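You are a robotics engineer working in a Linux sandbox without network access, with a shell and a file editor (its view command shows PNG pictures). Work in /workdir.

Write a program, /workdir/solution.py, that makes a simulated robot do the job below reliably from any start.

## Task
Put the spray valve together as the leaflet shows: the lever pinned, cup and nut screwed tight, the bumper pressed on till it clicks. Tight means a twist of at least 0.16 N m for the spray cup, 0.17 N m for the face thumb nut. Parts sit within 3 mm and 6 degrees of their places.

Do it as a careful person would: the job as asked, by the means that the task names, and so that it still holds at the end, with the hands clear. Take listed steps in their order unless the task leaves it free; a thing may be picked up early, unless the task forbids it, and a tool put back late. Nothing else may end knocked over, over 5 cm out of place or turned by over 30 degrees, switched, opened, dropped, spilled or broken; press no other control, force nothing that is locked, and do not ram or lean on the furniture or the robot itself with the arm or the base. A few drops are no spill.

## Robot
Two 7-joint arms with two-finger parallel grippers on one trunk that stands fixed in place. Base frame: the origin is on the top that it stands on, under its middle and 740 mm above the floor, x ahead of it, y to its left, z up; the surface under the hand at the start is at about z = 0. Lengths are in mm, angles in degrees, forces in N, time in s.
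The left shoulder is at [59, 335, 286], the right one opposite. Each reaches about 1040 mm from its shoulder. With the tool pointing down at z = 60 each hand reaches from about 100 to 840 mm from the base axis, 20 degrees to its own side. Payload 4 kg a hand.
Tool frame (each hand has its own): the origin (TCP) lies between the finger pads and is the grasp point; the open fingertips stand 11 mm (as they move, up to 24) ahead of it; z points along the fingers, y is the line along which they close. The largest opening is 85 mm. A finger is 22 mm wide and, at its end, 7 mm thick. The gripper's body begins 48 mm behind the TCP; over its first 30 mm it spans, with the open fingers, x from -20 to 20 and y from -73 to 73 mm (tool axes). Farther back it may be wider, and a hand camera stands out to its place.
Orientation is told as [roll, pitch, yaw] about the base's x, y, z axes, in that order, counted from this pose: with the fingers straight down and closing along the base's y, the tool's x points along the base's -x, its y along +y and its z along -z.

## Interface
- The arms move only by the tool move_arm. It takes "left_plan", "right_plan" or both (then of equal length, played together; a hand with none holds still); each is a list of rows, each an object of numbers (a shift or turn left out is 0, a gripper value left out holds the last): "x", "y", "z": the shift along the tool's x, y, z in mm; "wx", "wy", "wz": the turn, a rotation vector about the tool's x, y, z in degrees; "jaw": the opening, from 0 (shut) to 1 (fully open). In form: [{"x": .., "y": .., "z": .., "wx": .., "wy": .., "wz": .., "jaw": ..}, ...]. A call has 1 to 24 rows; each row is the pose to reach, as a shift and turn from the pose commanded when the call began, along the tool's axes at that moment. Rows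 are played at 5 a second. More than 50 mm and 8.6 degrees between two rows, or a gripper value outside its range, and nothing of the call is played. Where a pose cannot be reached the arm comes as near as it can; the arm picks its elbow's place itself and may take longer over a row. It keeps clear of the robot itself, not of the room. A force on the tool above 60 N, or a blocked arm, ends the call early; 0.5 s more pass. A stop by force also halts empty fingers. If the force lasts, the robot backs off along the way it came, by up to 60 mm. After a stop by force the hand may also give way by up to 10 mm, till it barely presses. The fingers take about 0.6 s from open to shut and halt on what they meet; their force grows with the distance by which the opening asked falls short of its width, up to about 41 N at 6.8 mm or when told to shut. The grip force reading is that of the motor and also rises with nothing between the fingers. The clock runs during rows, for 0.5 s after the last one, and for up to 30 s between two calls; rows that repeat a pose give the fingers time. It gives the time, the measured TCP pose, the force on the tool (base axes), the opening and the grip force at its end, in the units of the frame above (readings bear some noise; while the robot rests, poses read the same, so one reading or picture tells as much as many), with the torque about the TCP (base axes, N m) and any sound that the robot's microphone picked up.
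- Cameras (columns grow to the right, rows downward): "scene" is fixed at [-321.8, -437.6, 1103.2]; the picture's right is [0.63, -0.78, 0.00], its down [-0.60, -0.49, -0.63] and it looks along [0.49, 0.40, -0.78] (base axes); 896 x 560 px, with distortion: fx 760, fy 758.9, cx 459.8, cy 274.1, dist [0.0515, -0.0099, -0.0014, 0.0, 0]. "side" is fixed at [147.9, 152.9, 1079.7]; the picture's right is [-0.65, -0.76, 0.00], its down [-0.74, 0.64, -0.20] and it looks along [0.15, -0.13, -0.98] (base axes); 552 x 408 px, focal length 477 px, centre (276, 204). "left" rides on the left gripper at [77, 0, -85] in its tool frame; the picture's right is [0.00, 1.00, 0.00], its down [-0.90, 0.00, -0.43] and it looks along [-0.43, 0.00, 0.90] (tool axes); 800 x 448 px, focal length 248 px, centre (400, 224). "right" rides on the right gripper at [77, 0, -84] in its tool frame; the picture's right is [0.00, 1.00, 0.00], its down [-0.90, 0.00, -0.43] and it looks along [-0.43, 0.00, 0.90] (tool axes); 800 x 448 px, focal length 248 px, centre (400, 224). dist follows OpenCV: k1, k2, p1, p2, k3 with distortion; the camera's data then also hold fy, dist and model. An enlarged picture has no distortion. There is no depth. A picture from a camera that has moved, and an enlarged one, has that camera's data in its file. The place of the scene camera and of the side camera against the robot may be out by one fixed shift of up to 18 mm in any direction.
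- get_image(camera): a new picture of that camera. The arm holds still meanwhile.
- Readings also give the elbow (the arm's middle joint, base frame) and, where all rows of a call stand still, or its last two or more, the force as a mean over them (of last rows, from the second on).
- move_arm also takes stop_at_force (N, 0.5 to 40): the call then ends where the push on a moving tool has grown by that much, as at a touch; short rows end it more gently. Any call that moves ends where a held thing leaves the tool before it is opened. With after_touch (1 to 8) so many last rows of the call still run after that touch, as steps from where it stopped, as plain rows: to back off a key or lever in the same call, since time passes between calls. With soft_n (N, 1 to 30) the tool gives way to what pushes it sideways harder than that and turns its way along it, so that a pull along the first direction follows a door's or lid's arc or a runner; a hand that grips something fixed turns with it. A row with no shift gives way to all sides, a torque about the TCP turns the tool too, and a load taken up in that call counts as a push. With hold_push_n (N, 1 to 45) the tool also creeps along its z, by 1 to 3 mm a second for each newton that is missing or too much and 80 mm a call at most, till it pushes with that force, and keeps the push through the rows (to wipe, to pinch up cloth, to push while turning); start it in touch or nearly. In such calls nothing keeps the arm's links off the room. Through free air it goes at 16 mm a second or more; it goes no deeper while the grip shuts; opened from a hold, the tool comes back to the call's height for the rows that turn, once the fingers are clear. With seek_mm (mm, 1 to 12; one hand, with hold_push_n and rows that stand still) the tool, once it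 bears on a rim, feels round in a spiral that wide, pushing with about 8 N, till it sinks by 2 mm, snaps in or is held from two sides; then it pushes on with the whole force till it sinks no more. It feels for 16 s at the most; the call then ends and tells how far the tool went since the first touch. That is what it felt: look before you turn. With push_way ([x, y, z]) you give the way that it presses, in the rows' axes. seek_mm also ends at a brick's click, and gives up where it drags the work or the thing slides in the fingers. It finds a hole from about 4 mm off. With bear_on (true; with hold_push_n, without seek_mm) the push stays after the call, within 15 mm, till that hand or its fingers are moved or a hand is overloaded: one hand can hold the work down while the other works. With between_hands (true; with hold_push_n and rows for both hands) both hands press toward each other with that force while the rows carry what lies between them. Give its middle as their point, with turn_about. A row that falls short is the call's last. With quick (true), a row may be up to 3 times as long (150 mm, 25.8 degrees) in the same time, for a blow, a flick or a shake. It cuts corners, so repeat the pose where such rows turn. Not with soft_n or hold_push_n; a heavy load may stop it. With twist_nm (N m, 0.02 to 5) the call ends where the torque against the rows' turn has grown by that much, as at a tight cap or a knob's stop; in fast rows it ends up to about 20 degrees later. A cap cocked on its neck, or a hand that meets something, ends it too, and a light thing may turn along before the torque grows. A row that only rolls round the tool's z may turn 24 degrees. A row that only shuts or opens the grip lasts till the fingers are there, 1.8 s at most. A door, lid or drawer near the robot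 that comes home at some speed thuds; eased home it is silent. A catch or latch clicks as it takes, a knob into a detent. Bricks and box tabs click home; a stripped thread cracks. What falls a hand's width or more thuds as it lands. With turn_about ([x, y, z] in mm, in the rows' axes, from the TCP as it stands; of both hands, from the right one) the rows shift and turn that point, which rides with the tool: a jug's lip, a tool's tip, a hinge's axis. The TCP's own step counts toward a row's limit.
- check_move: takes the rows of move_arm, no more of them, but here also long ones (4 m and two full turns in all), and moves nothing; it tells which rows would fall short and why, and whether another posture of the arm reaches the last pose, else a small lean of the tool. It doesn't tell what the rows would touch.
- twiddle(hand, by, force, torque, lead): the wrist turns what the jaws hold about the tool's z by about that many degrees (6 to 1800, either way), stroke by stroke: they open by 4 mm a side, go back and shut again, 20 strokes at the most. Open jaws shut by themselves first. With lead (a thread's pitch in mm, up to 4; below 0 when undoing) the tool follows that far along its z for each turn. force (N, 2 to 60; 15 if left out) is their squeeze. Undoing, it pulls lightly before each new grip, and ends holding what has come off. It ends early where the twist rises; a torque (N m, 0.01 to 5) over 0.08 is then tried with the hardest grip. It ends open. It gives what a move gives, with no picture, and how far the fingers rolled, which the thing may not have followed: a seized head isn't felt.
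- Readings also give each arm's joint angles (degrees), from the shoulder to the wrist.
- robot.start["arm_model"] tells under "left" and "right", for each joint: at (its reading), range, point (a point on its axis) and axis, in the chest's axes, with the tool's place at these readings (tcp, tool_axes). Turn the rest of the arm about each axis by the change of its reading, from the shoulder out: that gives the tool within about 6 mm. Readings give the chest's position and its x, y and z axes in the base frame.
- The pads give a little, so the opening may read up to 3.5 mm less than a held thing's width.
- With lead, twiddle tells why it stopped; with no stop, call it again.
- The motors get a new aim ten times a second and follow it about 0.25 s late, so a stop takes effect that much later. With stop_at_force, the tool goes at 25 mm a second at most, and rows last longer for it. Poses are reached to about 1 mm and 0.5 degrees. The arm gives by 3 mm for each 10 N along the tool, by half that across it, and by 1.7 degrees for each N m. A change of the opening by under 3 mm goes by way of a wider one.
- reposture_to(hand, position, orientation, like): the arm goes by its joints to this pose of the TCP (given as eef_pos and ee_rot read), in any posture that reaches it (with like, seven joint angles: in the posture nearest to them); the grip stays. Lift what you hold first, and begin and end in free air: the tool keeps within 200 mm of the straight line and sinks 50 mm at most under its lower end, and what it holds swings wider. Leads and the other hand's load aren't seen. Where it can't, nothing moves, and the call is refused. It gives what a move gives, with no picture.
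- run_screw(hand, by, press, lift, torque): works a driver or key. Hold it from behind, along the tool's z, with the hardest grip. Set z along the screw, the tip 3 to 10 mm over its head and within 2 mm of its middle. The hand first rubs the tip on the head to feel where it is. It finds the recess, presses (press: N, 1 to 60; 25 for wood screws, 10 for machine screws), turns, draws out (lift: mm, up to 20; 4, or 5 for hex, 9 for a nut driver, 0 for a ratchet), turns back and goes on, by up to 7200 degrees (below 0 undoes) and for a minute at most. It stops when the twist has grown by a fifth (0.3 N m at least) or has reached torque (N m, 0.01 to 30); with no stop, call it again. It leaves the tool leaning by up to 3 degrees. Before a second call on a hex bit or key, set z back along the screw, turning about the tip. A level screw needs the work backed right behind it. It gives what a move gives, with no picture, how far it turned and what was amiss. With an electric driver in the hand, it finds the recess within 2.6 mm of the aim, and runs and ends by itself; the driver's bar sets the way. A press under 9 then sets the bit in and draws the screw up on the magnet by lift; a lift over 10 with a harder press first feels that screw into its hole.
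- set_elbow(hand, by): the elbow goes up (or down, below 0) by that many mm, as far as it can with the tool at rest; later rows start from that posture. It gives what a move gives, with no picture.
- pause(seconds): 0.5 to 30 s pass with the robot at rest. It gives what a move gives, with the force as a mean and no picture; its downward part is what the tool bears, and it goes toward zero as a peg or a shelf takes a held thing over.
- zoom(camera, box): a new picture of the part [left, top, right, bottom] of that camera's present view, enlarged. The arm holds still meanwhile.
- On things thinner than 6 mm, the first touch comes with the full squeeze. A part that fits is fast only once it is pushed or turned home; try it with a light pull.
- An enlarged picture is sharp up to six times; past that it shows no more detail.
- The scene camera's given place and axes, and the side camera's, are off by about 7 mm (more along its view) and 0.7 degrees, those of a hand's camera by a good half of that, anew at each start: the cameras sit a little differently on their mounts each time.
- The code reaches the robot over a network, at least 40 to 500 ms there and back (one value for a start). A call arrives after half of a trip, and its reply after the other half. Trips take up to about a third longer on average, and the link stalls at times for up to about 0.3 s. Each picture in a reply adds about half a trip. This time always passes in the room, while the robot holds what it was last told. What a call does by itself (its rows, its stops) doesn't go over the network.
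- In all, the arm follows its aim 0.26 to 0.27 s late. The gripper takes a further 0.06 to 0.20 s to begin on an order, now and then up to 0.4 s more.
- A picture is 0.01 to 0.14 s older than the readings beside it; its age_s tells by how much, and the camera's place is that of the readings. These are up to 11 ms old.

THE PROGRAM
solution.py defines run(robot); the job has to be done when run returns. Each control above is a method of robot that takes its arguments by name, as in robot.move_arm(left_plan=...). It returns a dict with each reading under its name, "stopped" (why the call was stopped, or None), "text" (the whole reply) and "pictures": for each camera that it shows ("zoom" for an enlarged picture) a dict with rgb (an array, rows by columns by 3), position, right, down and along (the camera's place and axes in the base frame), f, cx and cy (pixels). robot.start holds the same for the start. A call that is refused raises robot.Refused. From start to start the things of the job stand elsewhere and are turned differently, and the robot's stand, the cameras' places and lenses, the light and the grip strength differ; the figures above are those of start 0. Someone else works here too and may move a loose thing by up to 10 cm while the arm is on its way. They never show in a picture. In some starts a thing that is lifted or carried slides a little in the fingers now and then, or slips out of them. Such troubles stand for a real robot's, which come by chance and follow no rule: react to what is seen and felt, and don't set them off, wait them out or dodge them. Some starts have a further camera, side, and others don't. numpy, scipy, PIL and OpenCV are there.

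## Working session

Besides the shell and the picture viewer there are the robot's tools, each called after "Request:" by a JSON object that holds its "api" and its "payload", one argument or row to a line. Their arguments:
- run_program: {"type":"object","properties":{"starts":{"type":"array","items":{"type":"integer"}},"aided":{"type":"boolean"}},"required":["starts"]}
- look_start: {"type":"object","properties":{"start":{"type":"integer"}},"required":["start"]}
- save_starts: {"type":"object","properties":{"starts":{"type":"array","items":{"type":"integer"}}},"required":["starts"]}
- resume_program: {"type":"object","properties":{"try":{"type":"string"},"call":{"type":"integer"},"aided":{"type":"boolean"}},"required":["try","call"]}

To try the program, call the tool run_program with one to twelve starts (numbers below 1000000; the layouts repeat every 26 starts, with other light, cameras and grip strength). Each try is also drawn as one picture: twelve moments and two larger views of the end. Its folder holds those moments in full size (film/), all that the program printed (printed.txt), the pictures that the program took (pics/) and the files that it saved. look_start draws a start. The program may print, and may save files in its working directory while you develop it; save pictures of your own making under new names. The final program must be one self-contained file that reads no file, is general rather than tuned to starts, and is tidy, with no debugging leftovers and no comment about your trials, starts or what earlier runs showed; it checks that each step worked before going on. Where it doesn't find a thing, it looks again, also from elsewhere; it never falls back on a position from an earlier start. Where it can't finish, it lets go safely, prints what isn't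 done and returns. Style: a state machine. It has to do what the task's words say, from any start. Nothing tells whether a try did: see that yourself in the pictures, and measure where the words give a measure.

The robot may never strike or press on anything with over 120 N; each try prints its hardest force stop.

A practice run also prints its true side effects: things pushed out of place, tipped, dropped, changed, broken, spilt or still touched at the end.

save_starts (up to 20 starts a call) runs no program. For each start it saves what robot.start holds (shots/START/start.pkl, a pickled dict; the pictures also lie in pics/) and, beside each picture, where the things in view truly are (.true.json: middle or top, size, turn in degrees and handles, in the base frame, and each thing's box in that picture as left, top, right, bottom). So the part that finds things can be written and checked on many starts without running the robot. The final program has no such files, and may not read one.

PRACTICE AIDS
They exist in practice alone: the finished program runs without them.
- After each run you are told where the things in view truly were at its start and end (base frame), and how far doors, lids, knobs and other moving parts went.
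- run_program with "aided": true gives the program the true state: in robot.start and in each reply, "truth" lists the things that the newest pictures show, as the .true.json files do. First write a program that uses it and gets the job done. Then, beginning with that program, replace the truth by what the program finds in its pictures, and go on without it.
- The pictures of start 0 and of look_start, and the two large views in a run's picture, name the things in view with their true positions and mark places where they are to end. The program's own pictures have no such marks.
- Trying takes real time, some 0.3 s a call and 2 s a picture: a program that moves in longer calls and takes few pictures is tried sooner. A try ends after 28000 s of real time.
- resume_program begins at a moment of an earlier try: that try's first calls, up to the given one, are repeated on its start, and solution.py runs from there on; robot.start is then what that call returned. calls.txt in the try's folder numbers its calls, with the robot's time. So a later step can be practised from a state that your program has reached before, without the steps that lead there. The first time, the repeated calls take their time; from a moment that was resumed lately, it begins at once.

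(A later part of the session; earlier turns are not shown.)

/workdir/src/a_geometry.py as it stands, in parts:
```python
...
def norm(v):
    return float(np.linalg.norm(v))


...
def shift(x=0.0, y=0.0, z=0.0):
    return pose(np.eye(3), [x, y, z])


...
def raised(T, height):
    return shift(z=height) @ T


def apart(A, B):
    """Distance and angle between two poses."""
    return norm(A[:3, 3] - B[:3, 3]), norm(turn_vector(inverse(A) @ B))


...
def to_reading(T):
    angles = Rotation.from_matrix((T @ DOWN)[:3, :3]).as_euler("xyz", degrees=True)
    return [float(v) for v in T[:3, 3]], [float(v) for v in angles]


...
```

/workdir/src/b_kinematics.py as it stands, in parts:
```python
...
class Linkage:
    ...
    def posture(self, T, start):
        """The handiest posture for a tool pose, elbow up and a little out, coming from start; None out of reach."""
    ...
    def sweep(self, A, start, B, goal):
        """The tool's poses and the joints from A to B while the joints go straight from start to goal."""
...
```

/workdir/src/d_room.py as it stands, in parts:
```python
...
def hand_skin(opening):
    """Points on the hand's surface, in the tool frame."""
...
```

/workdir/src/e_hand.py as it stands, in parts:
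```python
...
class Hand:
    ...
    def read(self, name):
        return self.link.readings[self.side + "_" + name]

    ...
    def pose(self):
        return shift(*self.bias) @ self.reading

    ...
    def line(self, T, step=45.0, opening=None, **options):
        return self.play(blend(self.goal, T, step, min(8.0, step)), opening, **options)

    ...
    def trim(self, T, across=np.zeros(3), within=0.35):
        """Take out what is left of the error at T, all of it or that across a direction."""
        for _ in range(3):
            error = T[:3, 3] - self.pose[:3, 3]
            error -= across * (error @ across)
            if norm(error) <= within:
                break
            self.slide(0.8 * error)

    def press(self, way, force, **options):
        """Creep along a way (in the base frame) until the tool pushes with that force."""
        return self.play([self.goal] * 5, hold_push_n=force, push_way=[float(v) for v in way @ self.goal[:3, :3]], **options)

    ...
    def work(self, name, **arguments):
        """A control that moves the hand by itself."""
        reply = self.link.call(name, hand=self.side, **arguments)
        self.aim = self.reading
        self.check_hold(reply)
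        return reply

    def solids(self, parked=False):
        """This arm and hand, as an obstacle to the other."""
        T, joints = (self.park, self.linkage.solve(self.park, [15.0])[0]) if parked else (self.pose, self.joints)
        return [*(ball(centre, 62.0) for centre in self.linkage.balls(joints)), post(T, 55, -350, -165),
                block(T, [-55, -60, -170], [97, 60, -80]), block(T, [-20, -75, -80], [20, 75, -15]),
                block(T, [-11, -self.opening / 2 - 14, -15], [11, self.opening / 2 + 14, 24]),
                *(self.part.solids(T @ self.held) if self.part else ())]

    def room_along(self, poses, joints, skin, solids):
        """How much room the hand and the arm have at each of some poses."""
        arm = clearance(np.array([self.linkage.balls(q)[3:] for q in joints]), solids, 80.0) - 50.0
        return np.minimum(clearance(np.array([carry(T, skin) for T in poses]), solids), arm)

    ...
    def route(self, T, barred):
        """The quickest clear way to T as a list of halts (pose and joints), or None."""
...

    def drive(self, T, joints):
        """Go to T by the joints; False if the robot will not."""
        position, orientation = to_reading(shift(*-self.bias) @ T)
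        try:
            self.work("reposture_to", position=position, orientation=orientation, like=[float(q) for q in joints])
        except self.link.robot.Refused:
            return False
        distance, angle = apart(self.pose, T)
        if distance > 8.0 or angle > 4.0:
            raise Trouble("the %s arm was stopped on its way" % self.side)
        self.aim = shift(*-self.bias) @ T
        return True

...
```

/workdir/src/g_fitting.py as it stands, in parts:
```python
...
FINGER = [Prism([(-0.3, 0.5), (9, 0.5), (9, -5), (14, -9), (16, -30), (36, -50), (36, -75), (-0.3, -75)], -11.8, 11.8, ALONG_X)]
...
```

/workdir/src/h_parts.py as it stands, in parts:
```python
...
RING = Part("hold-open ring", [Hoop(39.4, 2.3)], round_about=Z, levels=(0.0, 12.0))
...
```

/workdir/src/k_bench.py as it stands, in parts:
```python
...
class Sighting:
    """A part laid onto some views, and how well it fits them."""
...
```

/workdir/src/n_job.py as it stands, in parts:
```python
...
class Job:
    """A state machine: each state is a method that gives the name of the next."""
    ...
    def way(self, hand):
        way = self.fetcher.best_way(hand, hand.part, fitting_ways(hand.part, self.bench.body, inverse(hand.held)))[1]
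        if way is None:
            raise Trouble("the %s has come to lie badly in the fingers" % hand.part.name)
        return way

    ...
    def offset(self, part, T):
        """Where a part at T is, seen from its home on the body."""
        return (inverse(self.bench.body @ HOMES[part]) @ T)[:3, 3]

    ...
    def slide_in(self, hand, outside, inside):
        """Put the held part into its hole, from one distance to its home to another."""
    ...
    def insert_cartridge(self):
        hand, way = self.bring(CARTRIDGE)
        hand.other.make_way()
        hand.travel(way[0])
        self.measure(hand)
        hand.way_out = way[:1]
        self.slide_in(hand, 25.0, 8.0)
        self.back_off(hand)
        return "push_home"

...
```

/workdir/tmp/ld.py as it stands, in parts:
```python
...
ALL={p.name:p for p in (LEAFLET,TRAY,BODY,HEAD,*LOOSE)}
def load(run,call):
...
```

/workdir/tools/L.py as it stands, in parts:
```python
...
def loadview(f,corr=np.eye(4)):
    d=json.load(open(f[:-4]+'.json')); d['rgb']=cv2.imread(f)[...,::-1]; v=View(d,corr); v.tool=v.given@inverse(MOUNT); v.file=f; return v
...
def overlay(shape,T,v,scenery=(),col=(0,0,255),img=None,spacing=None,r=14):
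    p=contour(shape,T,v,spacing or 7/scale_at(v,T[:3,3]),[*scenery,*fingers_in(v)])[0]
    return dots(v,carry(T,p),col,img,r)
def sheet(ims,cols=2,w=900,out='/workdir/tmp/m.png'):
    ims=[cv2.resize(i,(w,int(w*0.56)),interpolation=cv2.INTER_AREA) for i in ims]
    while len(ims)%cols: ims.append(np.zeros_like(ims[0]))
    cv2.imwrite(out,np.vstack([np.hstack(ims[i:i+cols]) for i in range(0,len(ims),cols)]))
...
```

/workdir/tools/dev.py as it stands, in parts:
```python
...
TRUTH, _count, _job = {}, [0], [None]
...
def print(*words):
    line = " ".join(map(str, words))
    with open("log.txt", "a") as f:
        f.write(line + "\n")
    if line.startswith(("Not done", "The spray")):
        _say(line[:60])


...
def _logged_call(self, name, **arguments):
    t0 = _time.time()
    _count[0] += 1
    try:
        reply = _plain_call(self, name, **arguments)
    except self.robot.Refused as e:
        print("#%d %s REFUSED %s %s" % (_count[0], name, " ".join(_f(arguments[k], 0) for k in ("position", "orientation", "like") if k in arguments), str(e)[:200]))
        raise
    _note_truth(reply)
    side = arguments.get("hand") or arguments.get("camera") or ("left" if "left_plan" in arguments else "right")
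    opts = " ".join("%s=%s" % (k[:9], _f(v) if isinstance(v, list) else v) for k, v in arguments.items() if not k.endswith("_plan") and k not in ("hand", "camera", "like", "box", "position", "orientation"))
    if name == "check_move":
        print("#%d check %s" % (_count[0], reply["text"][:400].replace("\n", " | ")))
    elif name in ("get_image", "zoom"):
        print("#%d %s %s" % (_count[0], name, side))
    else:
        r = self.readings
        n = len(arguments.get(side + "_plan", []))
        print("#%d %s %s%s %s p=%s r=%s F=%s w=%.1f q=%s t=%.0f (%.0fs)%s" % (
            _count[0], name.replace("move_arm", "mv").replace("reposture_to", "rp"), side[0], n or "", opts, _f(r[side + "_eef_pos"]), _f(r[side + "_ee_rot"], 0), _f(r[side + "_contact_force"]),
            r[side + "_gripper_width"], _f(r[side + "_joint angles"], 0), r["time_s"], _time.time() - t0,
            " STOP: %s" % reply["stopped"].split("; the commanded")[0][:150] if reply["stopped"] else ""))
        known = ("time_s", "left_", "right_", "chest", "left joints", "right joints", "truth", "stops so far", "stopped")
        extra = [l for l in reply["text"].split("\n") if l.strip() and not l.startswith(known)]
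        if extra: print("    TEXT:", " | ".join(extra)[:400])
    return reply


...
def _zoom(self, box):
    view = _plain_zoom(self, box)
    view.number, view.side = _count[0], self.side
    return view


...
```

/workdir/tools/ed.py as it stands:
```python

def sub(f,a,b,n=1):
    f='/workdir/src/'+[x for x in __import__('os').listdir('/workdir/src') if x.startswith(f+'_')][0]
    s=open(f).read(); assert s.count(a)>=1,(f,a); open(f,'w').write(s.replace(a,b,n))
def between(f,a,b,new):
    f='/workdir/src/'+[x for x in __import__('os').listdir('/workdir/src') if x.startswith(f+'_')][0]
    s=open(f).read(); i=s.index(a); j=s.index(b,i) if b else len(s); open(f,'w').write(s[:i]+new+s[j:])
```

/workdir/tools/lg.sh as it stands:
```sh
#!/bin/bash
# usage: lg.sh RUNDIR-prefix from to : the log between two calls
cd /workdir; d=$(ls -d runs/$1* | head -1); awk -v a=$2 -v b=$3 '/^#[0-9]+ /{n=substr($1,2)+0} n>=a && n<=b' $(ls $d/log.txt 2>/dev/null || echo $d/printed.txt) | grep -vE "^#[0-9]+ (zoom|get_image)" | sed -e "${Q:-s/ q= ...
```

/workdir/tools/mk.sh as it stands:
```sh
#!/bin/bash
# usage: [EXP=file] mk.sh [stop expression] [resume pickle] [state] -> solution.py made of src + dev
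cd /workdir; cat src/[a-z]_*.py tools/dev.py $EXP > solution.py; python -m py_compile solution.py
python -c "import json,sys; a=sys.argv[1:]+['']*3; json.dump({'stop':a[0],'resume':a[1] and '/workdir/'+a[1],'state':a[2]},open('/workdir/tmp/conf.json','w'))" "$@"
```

```bash
cd /workdir; python - <<'E'
s=open('/workdir/tools/dev.py').read()
s=s.replace('''str(e)[:200]))
        raise''','''str(e)[:200]))
        _count[0] -= 1
        raise''')
open('/workdir/tools/dev.py','w').write(s)
E
cat > tmp/exp.py <<'E'

def _exp(self):
    L, R = self.hands
    T = raised(self.way(R)[0], 120)
    q = R.linkage.posture(T, R.joints)
    poses, joints = R.linkage.sweep(R.pose, R.joints, T, q)
    print(np.array([P[:3, 3] for P in poses]).round())
    n = len(poses)
    for k in (n // 4, n // 2, 3 * n // 4, n - 3, n - 1):
        if not R.drive(poses[k], joints[k]):
            R.line(poses[k], stop_at_force=8.0)
    R.drive(raised(T, -60), q)
    R.drive(raised(T, -120), q)
    R.drive(R.park, R.linkage.posture(R.park, R.joints))
    return "end"
Job.exp = _exp
E
tail -13 runs/042_start0/calls.txt | tr '\n' ';'; EXP=tmp/exp.py tools/mk.sh "" runs/041_start0/state_163.pkl exp; tools/lg.sh 041_start0 103 129; tools/lg.sh 041_start6 98 118
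```

```text
151 315.7 s move_arm;152 317.0 s move_arm;153 317.1 s zoom;154 318.6 s move_arm;155 320.9 s move_arm;156 321.0 s zoom;157 325.6 s reposture_to;158 325.7 s check_move;159 325.8 s check_move;160 325.9 s check_move;161 326.0 s check_move;162 326.1 s check_move;163 326.2 s check_move;  SEE cartridge [103] sp=[1,0,1,1,2,1] sup=0.76 merit=0.67 moved=[0.1,0.1,0.2]/[-0.2,-0.6,-0.3] err=[0.5,0.3,-0.2] tilt=90
  SEE cartridge [103] sp=[5,1,5,2,6,2] sup=0.76 merit=0.67 moved=[0.1,0.1,0.2]/[-0.2,-0.6,-0.3] err=[0.5,0.3,-0.2] tilt=90
#104 rp l  p=[455.3,156.2,320.1] r=[0,0,-2] F=[-0.6,0,0.2] w=21.0 t=233
#105 rp l  p=[516.9,156.1,235.0] r=[0,34,0] F=[-0.2,0,-0.8] w=21.0 t=236
#106 rp l  p=[455.1,156.6,144.6] r=[0,34,-1] F=[0,0.2,-0.6] w=21.0 t=238
  SEE body [107] sp=[4,4,0,0,0,3] sup=0.63 merit=0.59 moved=[0.2,0.3,0]/[0,0,0.8] err=[0.3,0.1,0] tilt=0 dyaw=-0.1
  SEE cartridge [108] sp=[1,0,1,1,2,1] sup=0.81 merit=0.72 moved=[-0.1,0,0]/[-0.5,-0.1,0] err=[-0.1,-0.3,-1.0] tilt=89
  SEE cartridge [108] sp=[5,1,5,2,6,2] sup=0.81 merit=0.73 moved=[-0.1,0,0]/[-1.3,-0.1,0.1] err=[-0.1,-0.2,-1.0] tilt=89
#109 mv l4 sf3.0 p=[432.0,158.0,144.1] r=[-1,34,-1] F=[-0.9,1.0,0.9] w=21.0 t=242
#110 mv l1  p=[433.1,158.6,145.2] r=[-1,34,-1] F=[0.7,-0.7,0.6] w=21.0 t=243
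#111 mv l1  p=[433.1,158.5,145.2] r=[-1,34,-1] F=[0.4,0.1,0.7] w=21.0 t=244
#112 mv l1  p=[432.9,158.7,143.9] r=[-1,34,-1] F=[-0.5,-0.2,0] w=21.0 t=245
#113 mv l12 sf3.0 p=[415.2,158.2,144.3] r=[-1,34,-1] F=[-0.3,-0.1,-1.0] w=21.0 t=248
#114 mv l2  p=[415.4,158.2,144.3] r=[-1,34,-1] F=[-0.4,0,-0.7] w=30.3 t=249
#115 mv l3  p=[445.7,158.0,144.9] r=[-1,34,-1] F=[0.9,0,-1.1] w=30.3 t=250
#116 mv l1 sf8.0 p=[456.3,158.4,144.2] r=[0,35,0] F=[0.2,0.3,-0.4] w=30.3 t=251
STATE push_home valve cartridge call=116 t=251 real=380 ring[-1,0,22]/0 cart[32,0,130]/97
#117 mv l1  p=[456.3,158.4,144.1] r=[0,35,0] F=[-0.4,0.6,0.3] w=0.2 t=252
  SEE cartridge [118] sp=[7,1,1,0,0,1] sup=0.34 merit=0.31 moved=[5.3,-0.2,-0.5]/[0,0,-0.3] err=[0.5,-0.1,0.8] tilt=97
#119 mv l4 sf6.0 p=[435.9,157.6,144.4] r=[0,35,0] F=[0.6,-0.1,0.1] w=0.2 t=254
#120 mv l17 sf3.0 p=[430.6,158.9,144.9] r=[0,35,0] F=[-0.1,0.3,0] w=0.2 t=257 STOP: row 8 force
#121 mv l5 hold_push=5.0 push_way=[0.8,0,0.6] p=[423.4,158.7,143.8] r=[0,35,0] F=[-0.1,0.4,-0.8] w=0.2 t=258
#122 mv l4  p=[456.9,159.4,144.1] r=[0,35,0] F=[-0.5,0.2,-0.5] w=0.2 t=260
  SEE cartridge [123] sp=[7,1,1,0,0,1] sup=0.44 merit=0.40 moved=[-3.3,-0.2,-0.8]/[0,0,0.3] err=[0,-0.2,0.5] tilt=90
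#124 mv l5 sf6.0 p=[427.2,157.9,144.6] r=[0,35,0] F=[-0.4,-0.6,-0.7] w=0.2 t=262
#125 mv l8 sf4.0 p=[422.2,157.6,144.9] r=[0,35,0] F=[0.6,0.3,-0.4] w=0.2 t=265 STOP: row 8 force
#126 mv l5 hold_push=6.0 push_way=[0.8,0,0.6] p=[421.9,157.7,145.0] r=[0,34,0] F=[6.4,-0.9,-0.3] w=0.2 t=266
#127 mv l4  p=[454.5,157.5,144.4] r=[0,35,0] F=[-0.3,-0.2,0.6] w=0.2 t=268
  SEE cartridge [128] sp=[7,1,1,0,0,1] sup=0.37 merit=0.35 moved=[-4.2,0,0.4]/[0,0,0.2] err=[1.1,0.1,1.7] tilt=90
#129 mv l1 sf8.0 p=[454.7,157.6,144.5] r=[0,36,0] F=[0,-0.6,0] w=0.2 t=269
#98 mv r3 sf8.0 p=[233.7,311.3,78.4] r=[0,35,-91] F=[0,0,-0.4] w=21.1 t=223
  SEE cartridge [99] sp=[1,0,1,1,2,1] sup=0.65 merit=0.60 moved=[0.2,0.3,0.4]/[-0.8,-0.8,-1.4] err=[-0.3,1.4,-1.5] tilt=89
  SEE cartridge [99] sp=[5,1,5,2,6,2] sup=0.66 merit=0.61 moved=[0.2,0.3,0.5]/[-1.6,-1.3,-1.5] err=[-0.3,1.4,-1.4] tilt=89
#100 rp r  p=[377.2,78.0,300.9] r=[-1,34,0] F=[-0.2,0,-0.4] w=21.1 t=235
#101 rp r  p=[405.3,78.9,186.9] r=[-1,34,0] F=[-0.6,0.1,0.7] w=21.1 t=237
#102 rp r  p=[377.2,78.0,145.4] r=[-1,34,0] F=[-0.6,0.5,-0.2] w=21.1 t=238
  SEE body [103] sp=[4,4,0,0,0,3] sup=0.60 merit=0.55 moved=[0.1,0.8,0]/[0,0,0] err=[-0.1,1.4,0] tilt=0 dyaw=-0.3
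  SEE cartridge [104] sp=[1,0,1,1,2,1] sup=0.73 merit=0.67 moved=[0,0,-0.2]/[0,-0.4,0] err=[-1.7,0.6,-1.8] tilt=89
  SEE cartridge [104] sp=[5,1,5,2,6,2] sup=0.74 merit=0.68 moved=[-0.1,0,-0.4]/[0,-0.9,0] err=[-1.7,0.6,-2.0] tilt=89
#105 mv r4 sf3.0 p=[354.4,78.6,145.6] r=[-1,34,0] F=[0.1,-0.5,-0.5] w=21.1 t=243
#106 mv r12 sf3.0 p=[342.0,78.5,144.8] r=[-1,34,0] F=[-0.2,0.8,-1.3] w=21.1 t=246 STOP: row 11 force
#107 mv r5 hold_push=4.0 push_way=[0.8,0,0.6] seek_mm=4.0 p=[331.6,78.6,142.6] r=[-3,35,0] F=[3.6,1.4,-1.4] w=20.8 t=264
    TEXT: the right tool went since the first touch: [-1.2, 0.4, -2.1]
#108 mv r2  p=[330.5,77.4,143.0] r=[-2,35,0] F=[1.1,0.1,0.3] w=29.8 t=266
#109 mv r3  p=[359.9,77.9,142.3] r=[-3,35,0] F=[0.3,0.2,-0.6] w=29.8 t=267
#110 mv r1 sf8.0 p=[378.3,76.8,143.9] r=[0,35,0] F=[-0.1,0.6,-0.3] w=29.8 t=268
STATE push_home valve cartridge call=110 t=268 real=378 ring[-1,0,22]/0 cart[25,0,130]/90
#111 mv r1  p=[378.2,76.8,144.2] r=[0,35,0] F=[0.4,0.5,0.3] w=0.1 t=269
  SEE cartridge [112] sp=[7,1,1,0,0,1] sup=0.40 merit=0.38 moved=[-2.7,-0.5,-0.7]/[0,0,-0.7] err=[-0.8,0.7,0.6] tilt=90
#113 mv r5 sf6.0 p=[349.3,77.2,145.4] r=[0,35,0] F=[0.3,0.6,-0.4] w=0.1 t=272
#114 mv r9 sf3.0 p=[344.6,77.3,144.4] r=[0,35,0] F=[-0.4,0.3,0.5] w=0.1 t=274 STOP: row 9 force
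#115 mv r5 hold_push=5.0 push_way=[0.8,0,0.6] p=[344.3,77.2,144.4] r=[0,34,0] F=[5.3,0.3,-0.3] w=0.1 t=276
#116 mv r4  p=[376.7,78.3,144.6] r=[0,36,0] F=[-0.2,0.8,0.6] w=0.1 t=277
  SEE cartridge [117] sp=[7,1,1,0,0,1] sup=0.41 merit=0.40 moved=[-4.2,-0.6,0.2]/[0,0,-0.4] err=[-0.3,0.6,1.5] tilt=90
#118 mv r1 sf8.0 p=[377.0,78.1,145.0] r=[0,35,0] F=[1.2,0.1,0.1] w=0.1 t=279
```

Request:
{"api": "resume_program", "payload": {
  "try": "041_start0",
  "call": 157,
  "aided": true
}}

```text
start 0: the program ran to its end; ended at 341 s after 8 calls; force stops 0; side effects: sprayer lever is still touched; sprayer pin is still touched; picture: runs/043_start0/film.png
truly, at the start (base frame, mm): spray valve body middle [421.0, 144.0, 90.0], turned 163.0 degrees; hold-open ring middle [414.0, 519.0, 15.0], turned -91.0 degrees; valve cartridge middle [291.0, 403.0, 19.0], turned -1.0 degrees; squeeze lever middle [358.0, -79.0, 20.0], turned -90.0 degrees; pivot pin middle [299.0, 510.0, 18.0], turned -91.0 degrees; mesh strainer middle [502.0, 287.0, 7.0], turned 71.0 degrees; flow restrictor middle [541.0, 225.0, 5.0], turned 80.0 degrees; face gasket middle [380.0, -190.0, 15.0], turned -90.0 degrees; spray face middle [261.0, 35.0, 6.0], turned -53.0 degrees; spray cup middle [274.0, -230.0, 27.0], turned -7.0 degrees; face thumb nut middle [490.0, -33.0, 12.0], turned -107.0 degrees; rubber bumper middle [510.0, 381.0, 15.0], turned -46.0 degrees; spray valve leaflet middle [672.0, 149.0, 133.0], turned -90.0 degrees; grey parts tray middle [390.0, -135.0, 7.0], turned -90.0 degrees; grey parts tray middle [383.0, 459.0, 9.0], turned -91.0 degrees
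truly, at the end (base frame, mm): spray valve body middle [359.0, 158.0, 90.0], turned 1.0 degrees; hold-open ring middle [358.0, 157.0, 22.0], turned -126.0 degrees; valve cartridge middle [396.0, 156.0, 31.0], turned 83.0 degrees; squeeze lever middle [486.0, 159.0, 140.0], turned 0.0 degrees; pivot pin middle [367.0, 490.0, 356.0], turned -90.0 degrees; mesh strainer middle [502.0, 287.0, 7.0], turned 71.0 degrees; flow restrictor middle [541.0, 225.0, 5.0], turned 80.0 degrees; face gasket middle [380.0, -190.0, 15.0], turned -90.0 degrees; spray face middle [261.0, 35.0, 6.0], turned -53.0 degrees; spray cup middle [274.0, -230.0, 27.0], turned -7.0 degrees; face thumb nut middle [490.0, -33.0, 12.0], turned -107.0 degrees; rubber bumper middle [510.0, 381.0, 15.0], turned -46.0 degrees; spray valve leaflet middle [672.0, 149.0, 133.0], turned -90.0 degrees; grey parts tray middle [390.0, -135.0, 7.0], turned -90.0 degrees; grey parts tray middle [383.0, 459.0, 9.0], turned -91.0 degrees
```

```bash
cd /workdir; cat runs/043*/log.txt | cut -c1-200 | tr -s ' \n' ' ' | sed 's/#/\n#/g'
```

```text
STATE exp pivot pin call=163 t=326 real=0 [[ 360. -490. 376.] [ 382. -458. 361.] [ 402. -424. 347.] [ 420. -389. 335.] [ 435. -354. 325.] [ 447. -318. 317.] [ 458. -283. 310.] [ 467. -247. 305.] [ 474. -213. 301.] [ 480. -179. 298.] [ 485. -147. 296.] [ 490. -115. 295.] [ 493. -85. 295.] [ 497. -57. 294.] [ 500. -30. 294.] [ 503. -4. 293.] [ 506. 21. 291.] [ 510. 44. 289.] [ 513. 65. 285.] [ 516. 86. 279.] [ 519. 105. 272.] [ 522. 123. 262.] [ 525. 141. 251.]] 
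#164 rp r p=[447.1,-317.4,316.7] r=[-21,-14,152] F=[0.4,0.5,-0.2] w=10.1 q=[-17,15,-1,92,-23,82,-9] t=328 (4s) 
#165 rp r p=[488.9,-114.6,295.6] r=[-4,-54,104] F=[0.2,-0.6,-1.1] w=10.1 q=[-8,30,-7,93,-50,78,-55] t=332 (5s) 
#166 rp r p=[508.7,44.5,288.9] r=[76,-31,15] F=[0.1,-0.5,-0.7] w=10.1 q=[0,45,-14,95,-77,73,-101] t=335 (4s) 
#167 rp r p=[518.1,105.2,271.5] r=[86,2,4] F=[-0.1,1.2,-1.1] w=10.1 q=[4,52,-18,96,-90,70,-123] t=337 (3s) 
#168 rp r p=[524.3,140.4,251.1] r=[90,25,-0] F=[0.9,-0.1,-0.4] w=10.1 q=[7,57,-20,97,-100,68,-138] t=338 (2s) 
#169 rp r p=[524.5,140.7,190.5] r=[90,25,-0] F=[-0.6,0.9,-1.0] w=10.1 q=[12,63,-11,96,-103,75,-134] t=340 (2s) 
#170 rp r p=[524.0,140.8,130.4] r=[90,25,-0] F=[-0.4,0.4,0.0] w=10.1 q=[16,70,-5,93,-106,81,-130] t=341 (2s) 
#171 reposture_to REFUSED [359,-490,376] [0,0,180] [-96,19,-91,90,19,90,4] it found no way there; nothing moved 
```

```bash
cd /workdir; python - <<'E'
exec(open('tools/ed.py').read())
between('e','    def drive(self','        distance, angle = apart(self.pose, T)','''    def drive(self, T, joints, halvings=2):
        """Go to T by the joints, in halves if the robot finds the move too wide; False if it will not."""
        position, orientation = to_reading(shift(*-self.bias) @ T)
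        try:
            self.work("reposture_to", position=position, orientation=orientation, like=[float(q) for q in joints])
        except self.link.robot.Refused:
            halts = list(zip(*self.linkage.sweep(self.pose, self.joints, T, joints)))
            return halvings > 0 and all(self.drive(*halt, halvings - 1) for halt in (halts[len(halts) // 2], (T, joints)))
''')
sub('n','self.slide_in(hand, 25.0, 8.0)','self.slide_in(hand, 25.0, 3.0)')
sub('n','''        for _ in range(3):
            if self.offset(part, hand.pose @ hand.held)[0] > -inside - 3.5:
                return
            hand.press(home[:3, 0], 4.0, seek_mm=4.0)
''','''        for seek in ({}, dict(seek_mm=3.0), dict(seek_mm=4.0), None):
            if self.offset(part, hand.pose @ hand.held)[0] > -inside - 3.5:
                return
            if seek is not None:
                hand.press(home[:3, 0], 5.0, **seek)
''')
E
cat > tmp/t1.py <<'E'
from ld import *
job=load('041_start3',177); L,R=job.hands
job=load('041_start3',178); L,R=job.hands
way=job.way(R); T=way[0]; q=R.linkage.posture(T,R.joints)
skin=np.vstack([hand_skin(R.opening)[::3],R.load])
for P,j in [(T,q)]+R.halts(T,q):
    print(P[:3,3],j.round(),{k:round(float(R.room_along([P],[j],skin,v)[0])) for k,v in {**job.room.things,'other':L.solids()}.items() if R.room_along([P],[j],skin,v)[0]<29.9})
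print(R.held, L.pose[:3,3])
E
cd tmp; python t1.py; cd ..; tools/lg.sh 041_start9 46 66; tools/lg.sh 041_start3 15 20
```

```text
[452.   22.7 147.7] [ 26.  54. -18.  58.  -1.  89. 139.] {'valve body': 16}
[473.1  22.7 193.1] [ 27.  54. -18.  48.  -1.  99. 139.] {'valve body': 29}
[498.3  22.6 247.5] [ 28.  58. -17.  30.  -2. 113. 139.] {}
[452.   22.7 217.7] [ 27.  51. -19.  51.  -2.  99. 138.] {}
[468.9  22.7 314. ] [ 29.  53. -17.  28.  -3. 119. 136.] {}
[452.   22.7 300. ] [ 29.  49. -18.  38.  -3. 112. 135.] {}
[452.   22.7 320. ] [ 29.  32. -24.  63.  13.  87. 139.] {}
[ 305.4 -109.3  420. ] [-28.   9. -82.  84.   9.  95. 139.] {}
[[ 0.9 -0.   0.4 14.1]
 [-0.  -1.  -0.  -0.3]
 [ 0.4 -0.  -0.9 24.6]
 [ 0.   0.   0.   1. ]] [360.  489.8 376.4]
  SEE body [44, 46] sp=[6,6,0,0,0,6] sup=0.44 merit=0.41 moved=[-1.6,0.2,0]/[0,0,0.1] err=[0.6,0,0] tilt=0 dyaw=0.1
  SEE body [44, 46] sp=[2,2,0,0,0,2] sup=0.44 merit=0.42 moved=[0,0,0]/[0,0,0] err=[0.6,0,0] tilt=0 dyaw=0.1
STATE thread_ring hold-open ring call=46 t=120 real=207 
  PLAN hold-open ring left cost=34 cam=-90 open=14 tcp=[383.1,375.1,28.6]
#47 rp l  p=[383.4,440.5,96.2] r=[0,45,90] F=[-0.1,-0.2,0.1] w=54.9 t=132
#48 mv l1  p=[383.3,440.7,96.1] r=[0,45,90] F=[-0.4,0.2,-0.2] w=13.8 t=133
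#50 rp l  p=[383.4,375.2,61.3] r=[0,45,90] F=[-0.5,0.6,-0.6] w=13.8 t=135
  SEE ring [49, 51] sp=[6,6,4,0,0,0] sup=0.58 merit=0.58 moved=[-1.8,-1.2,0.1]/[0,0,0] err=[0.2,-0.5,-2.9] tilt=0
  SEE ring [49, 51] sp=[2,2,0,0,0,0] sup=0.58 merit=0.58 moved=[0,0,0]/[0,0,0] err=[0.3,-0.5,-3.0] tilt=0
  PLAN hold-open ring left cost=46 cam=-90 open=14 tcp=[381.3,373.8,30.6]
#52 rp l  p=[381.5,374.2,61.3] r=[0,45,90] F=[0.8,-0.5,0] w=13.8 t=138
#53 mv l5 sf4.0 p=[381.5,374.1,39.9] r=[0,45,90] F=[0.6,-1.3,1.2] w=13.8 t=140
#54 mv l5 sf4.0 p=[381.1,374.3,30.9] r=[0,45,90] F=[0.4,-0.4,0.2] w=13.8 t=142
  SEE ring [55] sp=[2,2,0,0,0,0] sup=0.59 merit=0.59 moved=[0.5,0.3,0]/[0,0,0] err=[0.7,-0.2,-3.0] tilt=0
#56 mv l1  p=[381.2,374.3,30.9] r=[0,45,90] F=[0.6,-0.1,0] w=6.4 t=144
#57 mv l2 sf8.0 p=[380.7,373.9,63.9] r=[0,45,90] F=[-0.1,0.1,-0.3] w=6.4 t=145
  SEE ring [58] sp=[1,0,1,1,2,1] sup=0.51 merit=0.51 moved=[0.3,0.8,1.7]/[-1.6,-1.0,0.5] err=[1.0,-1.0,-2.2] tilt=2
  SEE ring [58] sp=[5,1,5,2,6,2] sup=0.52 merit=0.52 moved=[0.2,1.0,1.9]/[-1.3,-0.5,0.1] err=[1.0,-0.8,-2.0] tilt=2
#59 rp l  p=[312.0,100.4,300.6] r=[2,46,16] F=[0.1,0.2,0] w=6.4 t=151
#60 rp l  p=[312.1,100.6,233.4] r=[2,46,16] F=[0.4,-0.2,-0.1] w=6.4 t=152
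  SEE body [61] sp=[4,4,0,0,0,3] sup=0.61 merit=0.54 moved=[-0.4,0,0]/[0,0,-0.1] err=[0.1,0,0] tilt=0 dyaw=0
  SEE ring [62] sp=[1,0,1,1,2,1] sup=0.72 merit=0.72 moved=[1.0,0.3,1.0]/[-1.1,-1.1,0.7] err=[-0.5,-0.2,-0.8] tilt=3
  SEE ring [62] sp=[5,1,5,2,6,2] sup=0.72 merit=0.72 moved=[1.1,0.3,0.9]/[-1.4,-1.0,0.1] err=[-0.5,-0.1,-0.8] tilt=3
#63 mv l1  p=[311.9,99.8,231.8] r=[4,47,17] F=[-0.6,-0.1,0.4] w=6.4 t=156
#64 mv l24 sf5.0 p=[286.4,106.2,94.6] r=[-17,52,21] F=[0.2,0.5,0.8] w=0.2 t=163 STOP: stopped in row 23 (left hand): the held thing left the tool
In thread_ring: the hold-open ring has left the fingers
STATE recover hold-open ring call=64 t=163 real=260 
#65 mv l2  p=[286.4,106.1,94.5] r=[-17,52,21] F=[0.2,0,0.3] w=14.1 t=165
#66 mv l8 sf8.0 p=[311.7,97.1,230.4] r=[4,47,17] F=[-0.2,0.3,-0.5] w=14.1 t=171
#15 rp r  p=[359.4,-490.5,375.9] r=[0,0,-180] F=[0.6,-0.3,-0.6] w=84.9 t=52
#16 rp l  p=[460.9,94.6,270.2] r=[0,0,6] F=[0.1,-0.5,0.6] w=85.1 t=54
#17 mv l1  p=[460.8,94.7,270.2] r=[0,0,6] F=[-0.3,0.8,-0.6] w=55.3 t=55
#19 rp l  p=[396.2,88.0,234.9] r=[0,0,6] F=[0,0.4,0.3] w=55.3 t=57
  SEE body [18, 20] sp=[6,6,0,0,0,6] sup=0.25 merit=0.13 moved=[-0.4,-0.3,0]/[0,0,-0.1] err=[-30.8,-47.4,0] tilt=0 dyaw=0.9
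In stand_body: the valve body is not seen where it should be
STATE recover valve body call=20 t=57 real=121 
```

```bash
cd /workdir; cat > tmp/t1.py <<'E'
from ld import *
job=load('041_start3',179); L,R=job.hands
print(R.pose[:3,3],R.joints,L.pose[:3,3],L.joints)
way=job.way(R); T=way[0]; q=R.linkage.posture(T,R.joints)
print(R.route(T,[]))
skin=np.vstack([hand_skin(R.opening)[::3],R.load]); solids=job.room.solids()+L.solids()
for P,j in R.halts(T,q):
    poses,js=R.linkage.sweep(P,j,T,q); print(R.room_along(poses,js,skin,solids).round(),[round(np.dot(apart(p,T),[1,2])) for p in poses])
E
cd tmp; python t1.py; cat >> ld.py <<'E'
def sights(run):
    d=glob.glob('/workdir/runs/%s*'%run)[0]; out=[]
    with open(d+'/sights.pkl','rb') as f:
        while True:
            try: out.append(dict(pickle.load(f),dir=d))
            except EOFError: return out
def views_of(s):
    vs=[]
    for n,side,P,opening in s['views']:
        best=None
        for f in glob.glob(s['dir']+'/pics/*_zoom.json'):
            e=norm(np.array(json.load(open(f))['position'])-P[:3,3])
            k=abs(int(os.path.basename(f).split('_')[0])-n)
            if e<15 and (best is None or k<best[0]): best=(k,f)
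        v=loadview(best[1][:-5]+'.png'); v.pose=P; v.opening=opening; v.number=n; vs.append(v)
    return vs
def scenery_of(s): return [(ALL[n].shape if n in ALL else FINGER,U) for n,U in s['scenery']]
def sight_at(run,n,k=0): return [s for s in sights(run) if s['views'][-1][0]==n][k]
E
cat > t2.py <<'E'
from ld import *
s=sight_at('041_start9',51); vs=views_of(s); print(s['truth'],[v.file for v in vs])
for z in (11,12,13,14,15,16):
    T=s['pose'].copy(); T[2,3]=z
    f=Sighting(RING,T,vs,[3,3,0,0,0,0]); print(z,round(f.support,3),f.pose[:3,3])
sheet([overlay(RING.shape,s['pose'],v) for v in vs])
E
python t2.py
```

```text
[ 360.2 -489.8  375.8] [38.  6. 74. 92. -6. 87. 37.] [360.  489.8 376.4] [-87.  13. -72.  88.  12.  88.  15.]
[(array([[   1. ,    0. ,    0. ,  360.2],
       [   0. ,   -1. ,    0. , -489.8],
       [   0. ,    0. ,   -1. ,  545.8],
       [   0. ,    0. ,    0. ,    1. ]]), array([  2. ,  11.1,  43.6,  51.8,  -8.8, 119.8,  36.6])), (array([[ -0.9,   0. ,  -0.4, 452. ],
       [  0. ,   1. ,   0. ,  22.7],
       [  0.4,  -0. ,  -0.9, 147.7],
       [  0. ,   0. ,   0. ,   1. ]]), array([ 26.4,  53.9, -18.2,  57.8,  -1.1,  89.2, 139.2]))]
[29. 24. 20. 16. 13. 16.] [50, 40, 30, 20, 10, 0]
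[30. 30. 30. 30. 30. 30. 30. 30. 27. 22. 17. 14. 16.] [110, 102, 93, 84, 75, 66, 57, 48, 39, 29, 20, 10, 0]
[30. 11.  8. 16.] [70, 47, 23, 0]
[30. 30. 30. 30. 30. 30. 30. 30. 25. 17. 14. 11. 16.] [167, 154, 140, 126, 113, 99, 85, 71, 57, 43, 28, 14, 0]
[30. 30. 30. 30. 30. 20. 11.  9. 16.] [152, 133, 114, 95, 76, 57, 38, 19, 0]
[30. 30. 30. 30. 30. 30. 19. 12. 10. 16.] [227, 201, 175, 150, 125, 100, 74, 50, 25, 0]
[30. 30. 30. 30. 30. 30. 30. 30. 30. 30. 30. 30. 30. 30. 30. 30. 30. 30. 30. 30. 30. 30. 26. 10.  5.  6. 16.] [393, 385, 377, 369, 359, 349, 339, 327, 315, 302, 289, 275, 260, 244, 228, 212, 194, 176, 158, 139, 120, 101, 81, 61, 41, 20, 0]
{'name': 'hold-open ring', 'centre': [420.0, 365.0, 15.0], 'size': [84.0, 84.0, 5.0], 'yaw': -90.0, 'tilt': 0, 'foot_top_z': [12.0, 17.0], 'at': 51} ['/workdir/runs/041_start9/pics/062_zoom.png', '/workdir/runs/041_start9/pics/064_zoom.png']
11 0.541 [420.6 364.3  11. ]
12 0.579 [420.3 364.5  12. ]
13 0.534 [420.  364.8  13. ]
14 0.45 [420.5 365.5  14. ]
15 0.439 [420.4 365.6  15. ]
16 0.421 [420.3 365.5  16. ]
```

View /workdir/tmp/m.png

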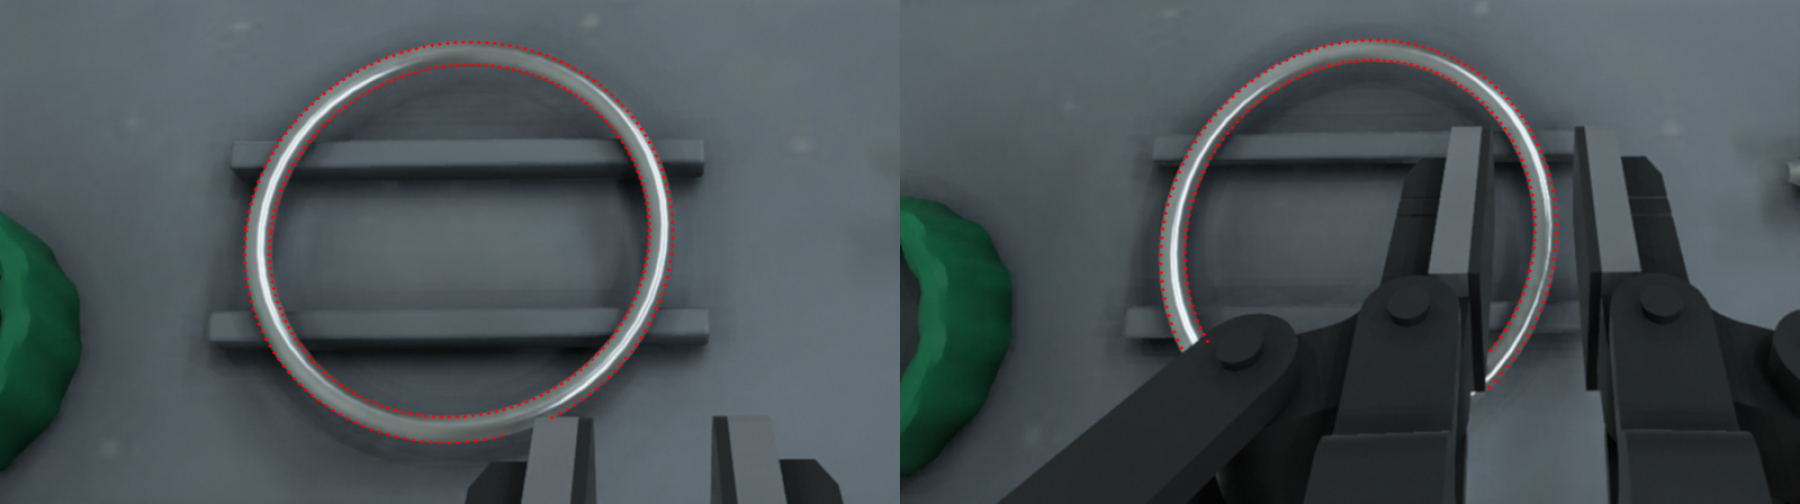

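```bash
cd /workdir; for s in 0 3 6; do grep "SEE ring" runs/041_start$s/printed.txt | cut -c1-150 | sed -n '1p;4p;6p;8p'; done; grep -n "RING" tools/dev_old.py | head
```

```text
  SEE ring [65, 67] sp=[6,6,4,0,0,0] sup=0.55 merit=0.55 moved=[-2.2,-3.0,0.3]/[0.0,0.0,0.0] err=[0.1,-1.4,-2.7] tilt=0 (1.3s)
  SEE ring [75] sp=[1,0,1,1,2,1] sup=0.41 merit=0.41 moved=[-0.0,0.5,-0.4]/[0.5,-1.3,0.3] err=[0.1,-0.5,-3.5] tilt=2 (0.4s)
  SEE ring [79] sp=[1,0,1,1,2,1] sup=0.55 merit=0.55 moved=[-0.2,-0.4,0.2]/[-0.2,-1.0,-0.3] err=[0.8,-0.5,-0.5] tilt=3 (0.4s)
  SEE ring [91] sp=[8,8,0,0,0,0] sup=0.51 merit=0.51 moved=[-1.4,-1.1,-0.0]/[0.0,0.0,0.0] err=[-0.3,-1.1,-1.0] tilt=0 (0.6s)
  SEE ring [121, 123] sp=[6,6,4,0,0,0] sup=0.54 merit=0.54 moved=[-1.2,-0.7,0.0]/[-0.0,0.0,0.0] err=[1.5,1.1,-3.0] tilt=0 (1.6s)
  SEE ring [129] sp=[1,0,1,1,2,1] sup=0.45 merit=0.45 moved=[0.1,1.0,0.3]/[0.3,1.8,0.6] err=[1.3,0.0,-3.9] tilt=3 (0.7s)
  SEE ring [133] sp=[1,0,1,1,2,1] sup=0.72 merit=0.72 moved=[-0.3,-0.0,0.0]/[0.2,0.4,0.2] err=[1.4,0.3,-0.9] tilt=2 (0.4s)
  SEE ring [148] sp=[8,8,0,0,0,0] sup=0.46 merit=0.46 moved=[-0.9,0.5,-0.0]/[-0.0,-0.0,0.0] err=[0.4,0.9,-1.0] tilt=0 (0.9s)
  SEE ring [63, 65] sp=[6,6,4,0,0,0] sup=0.59 merit=0.59 moved=[-1.8,-2.0,0.5]/[0.0,0.0,0.0] err=[-0.2,-1.1,-2.5] tilt=0 (1.7s)
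  SEE ring [72] sp=[1,0,1,1,2,1] sup=0.45 merit=0.45 moved=[0.1,0.0,-0.2]/[-0.0,1.3,0.1] err=[0.6,-1.4,-3.5] tilt=2 (0.5s)
  SEE ring [76] sp=[1,0,1,1,2,1] sup=0.67 merit=0.67 moved=[0.0,-0.1,0.1]/[-0.2,0.2,-0.0] err=[-0.0,-0.2,-0.6] tilt=1 (0.4s)
  SEE ring [85] sp=[8,8,0,0,0,0] sup=0.50 merit=0.50 moved=[-0.8,-1.6,-0.0]/[0.0,-0.0,0.0] err=[-0.1,-1.1,-1.0] tilt=0 (0.7s)
```

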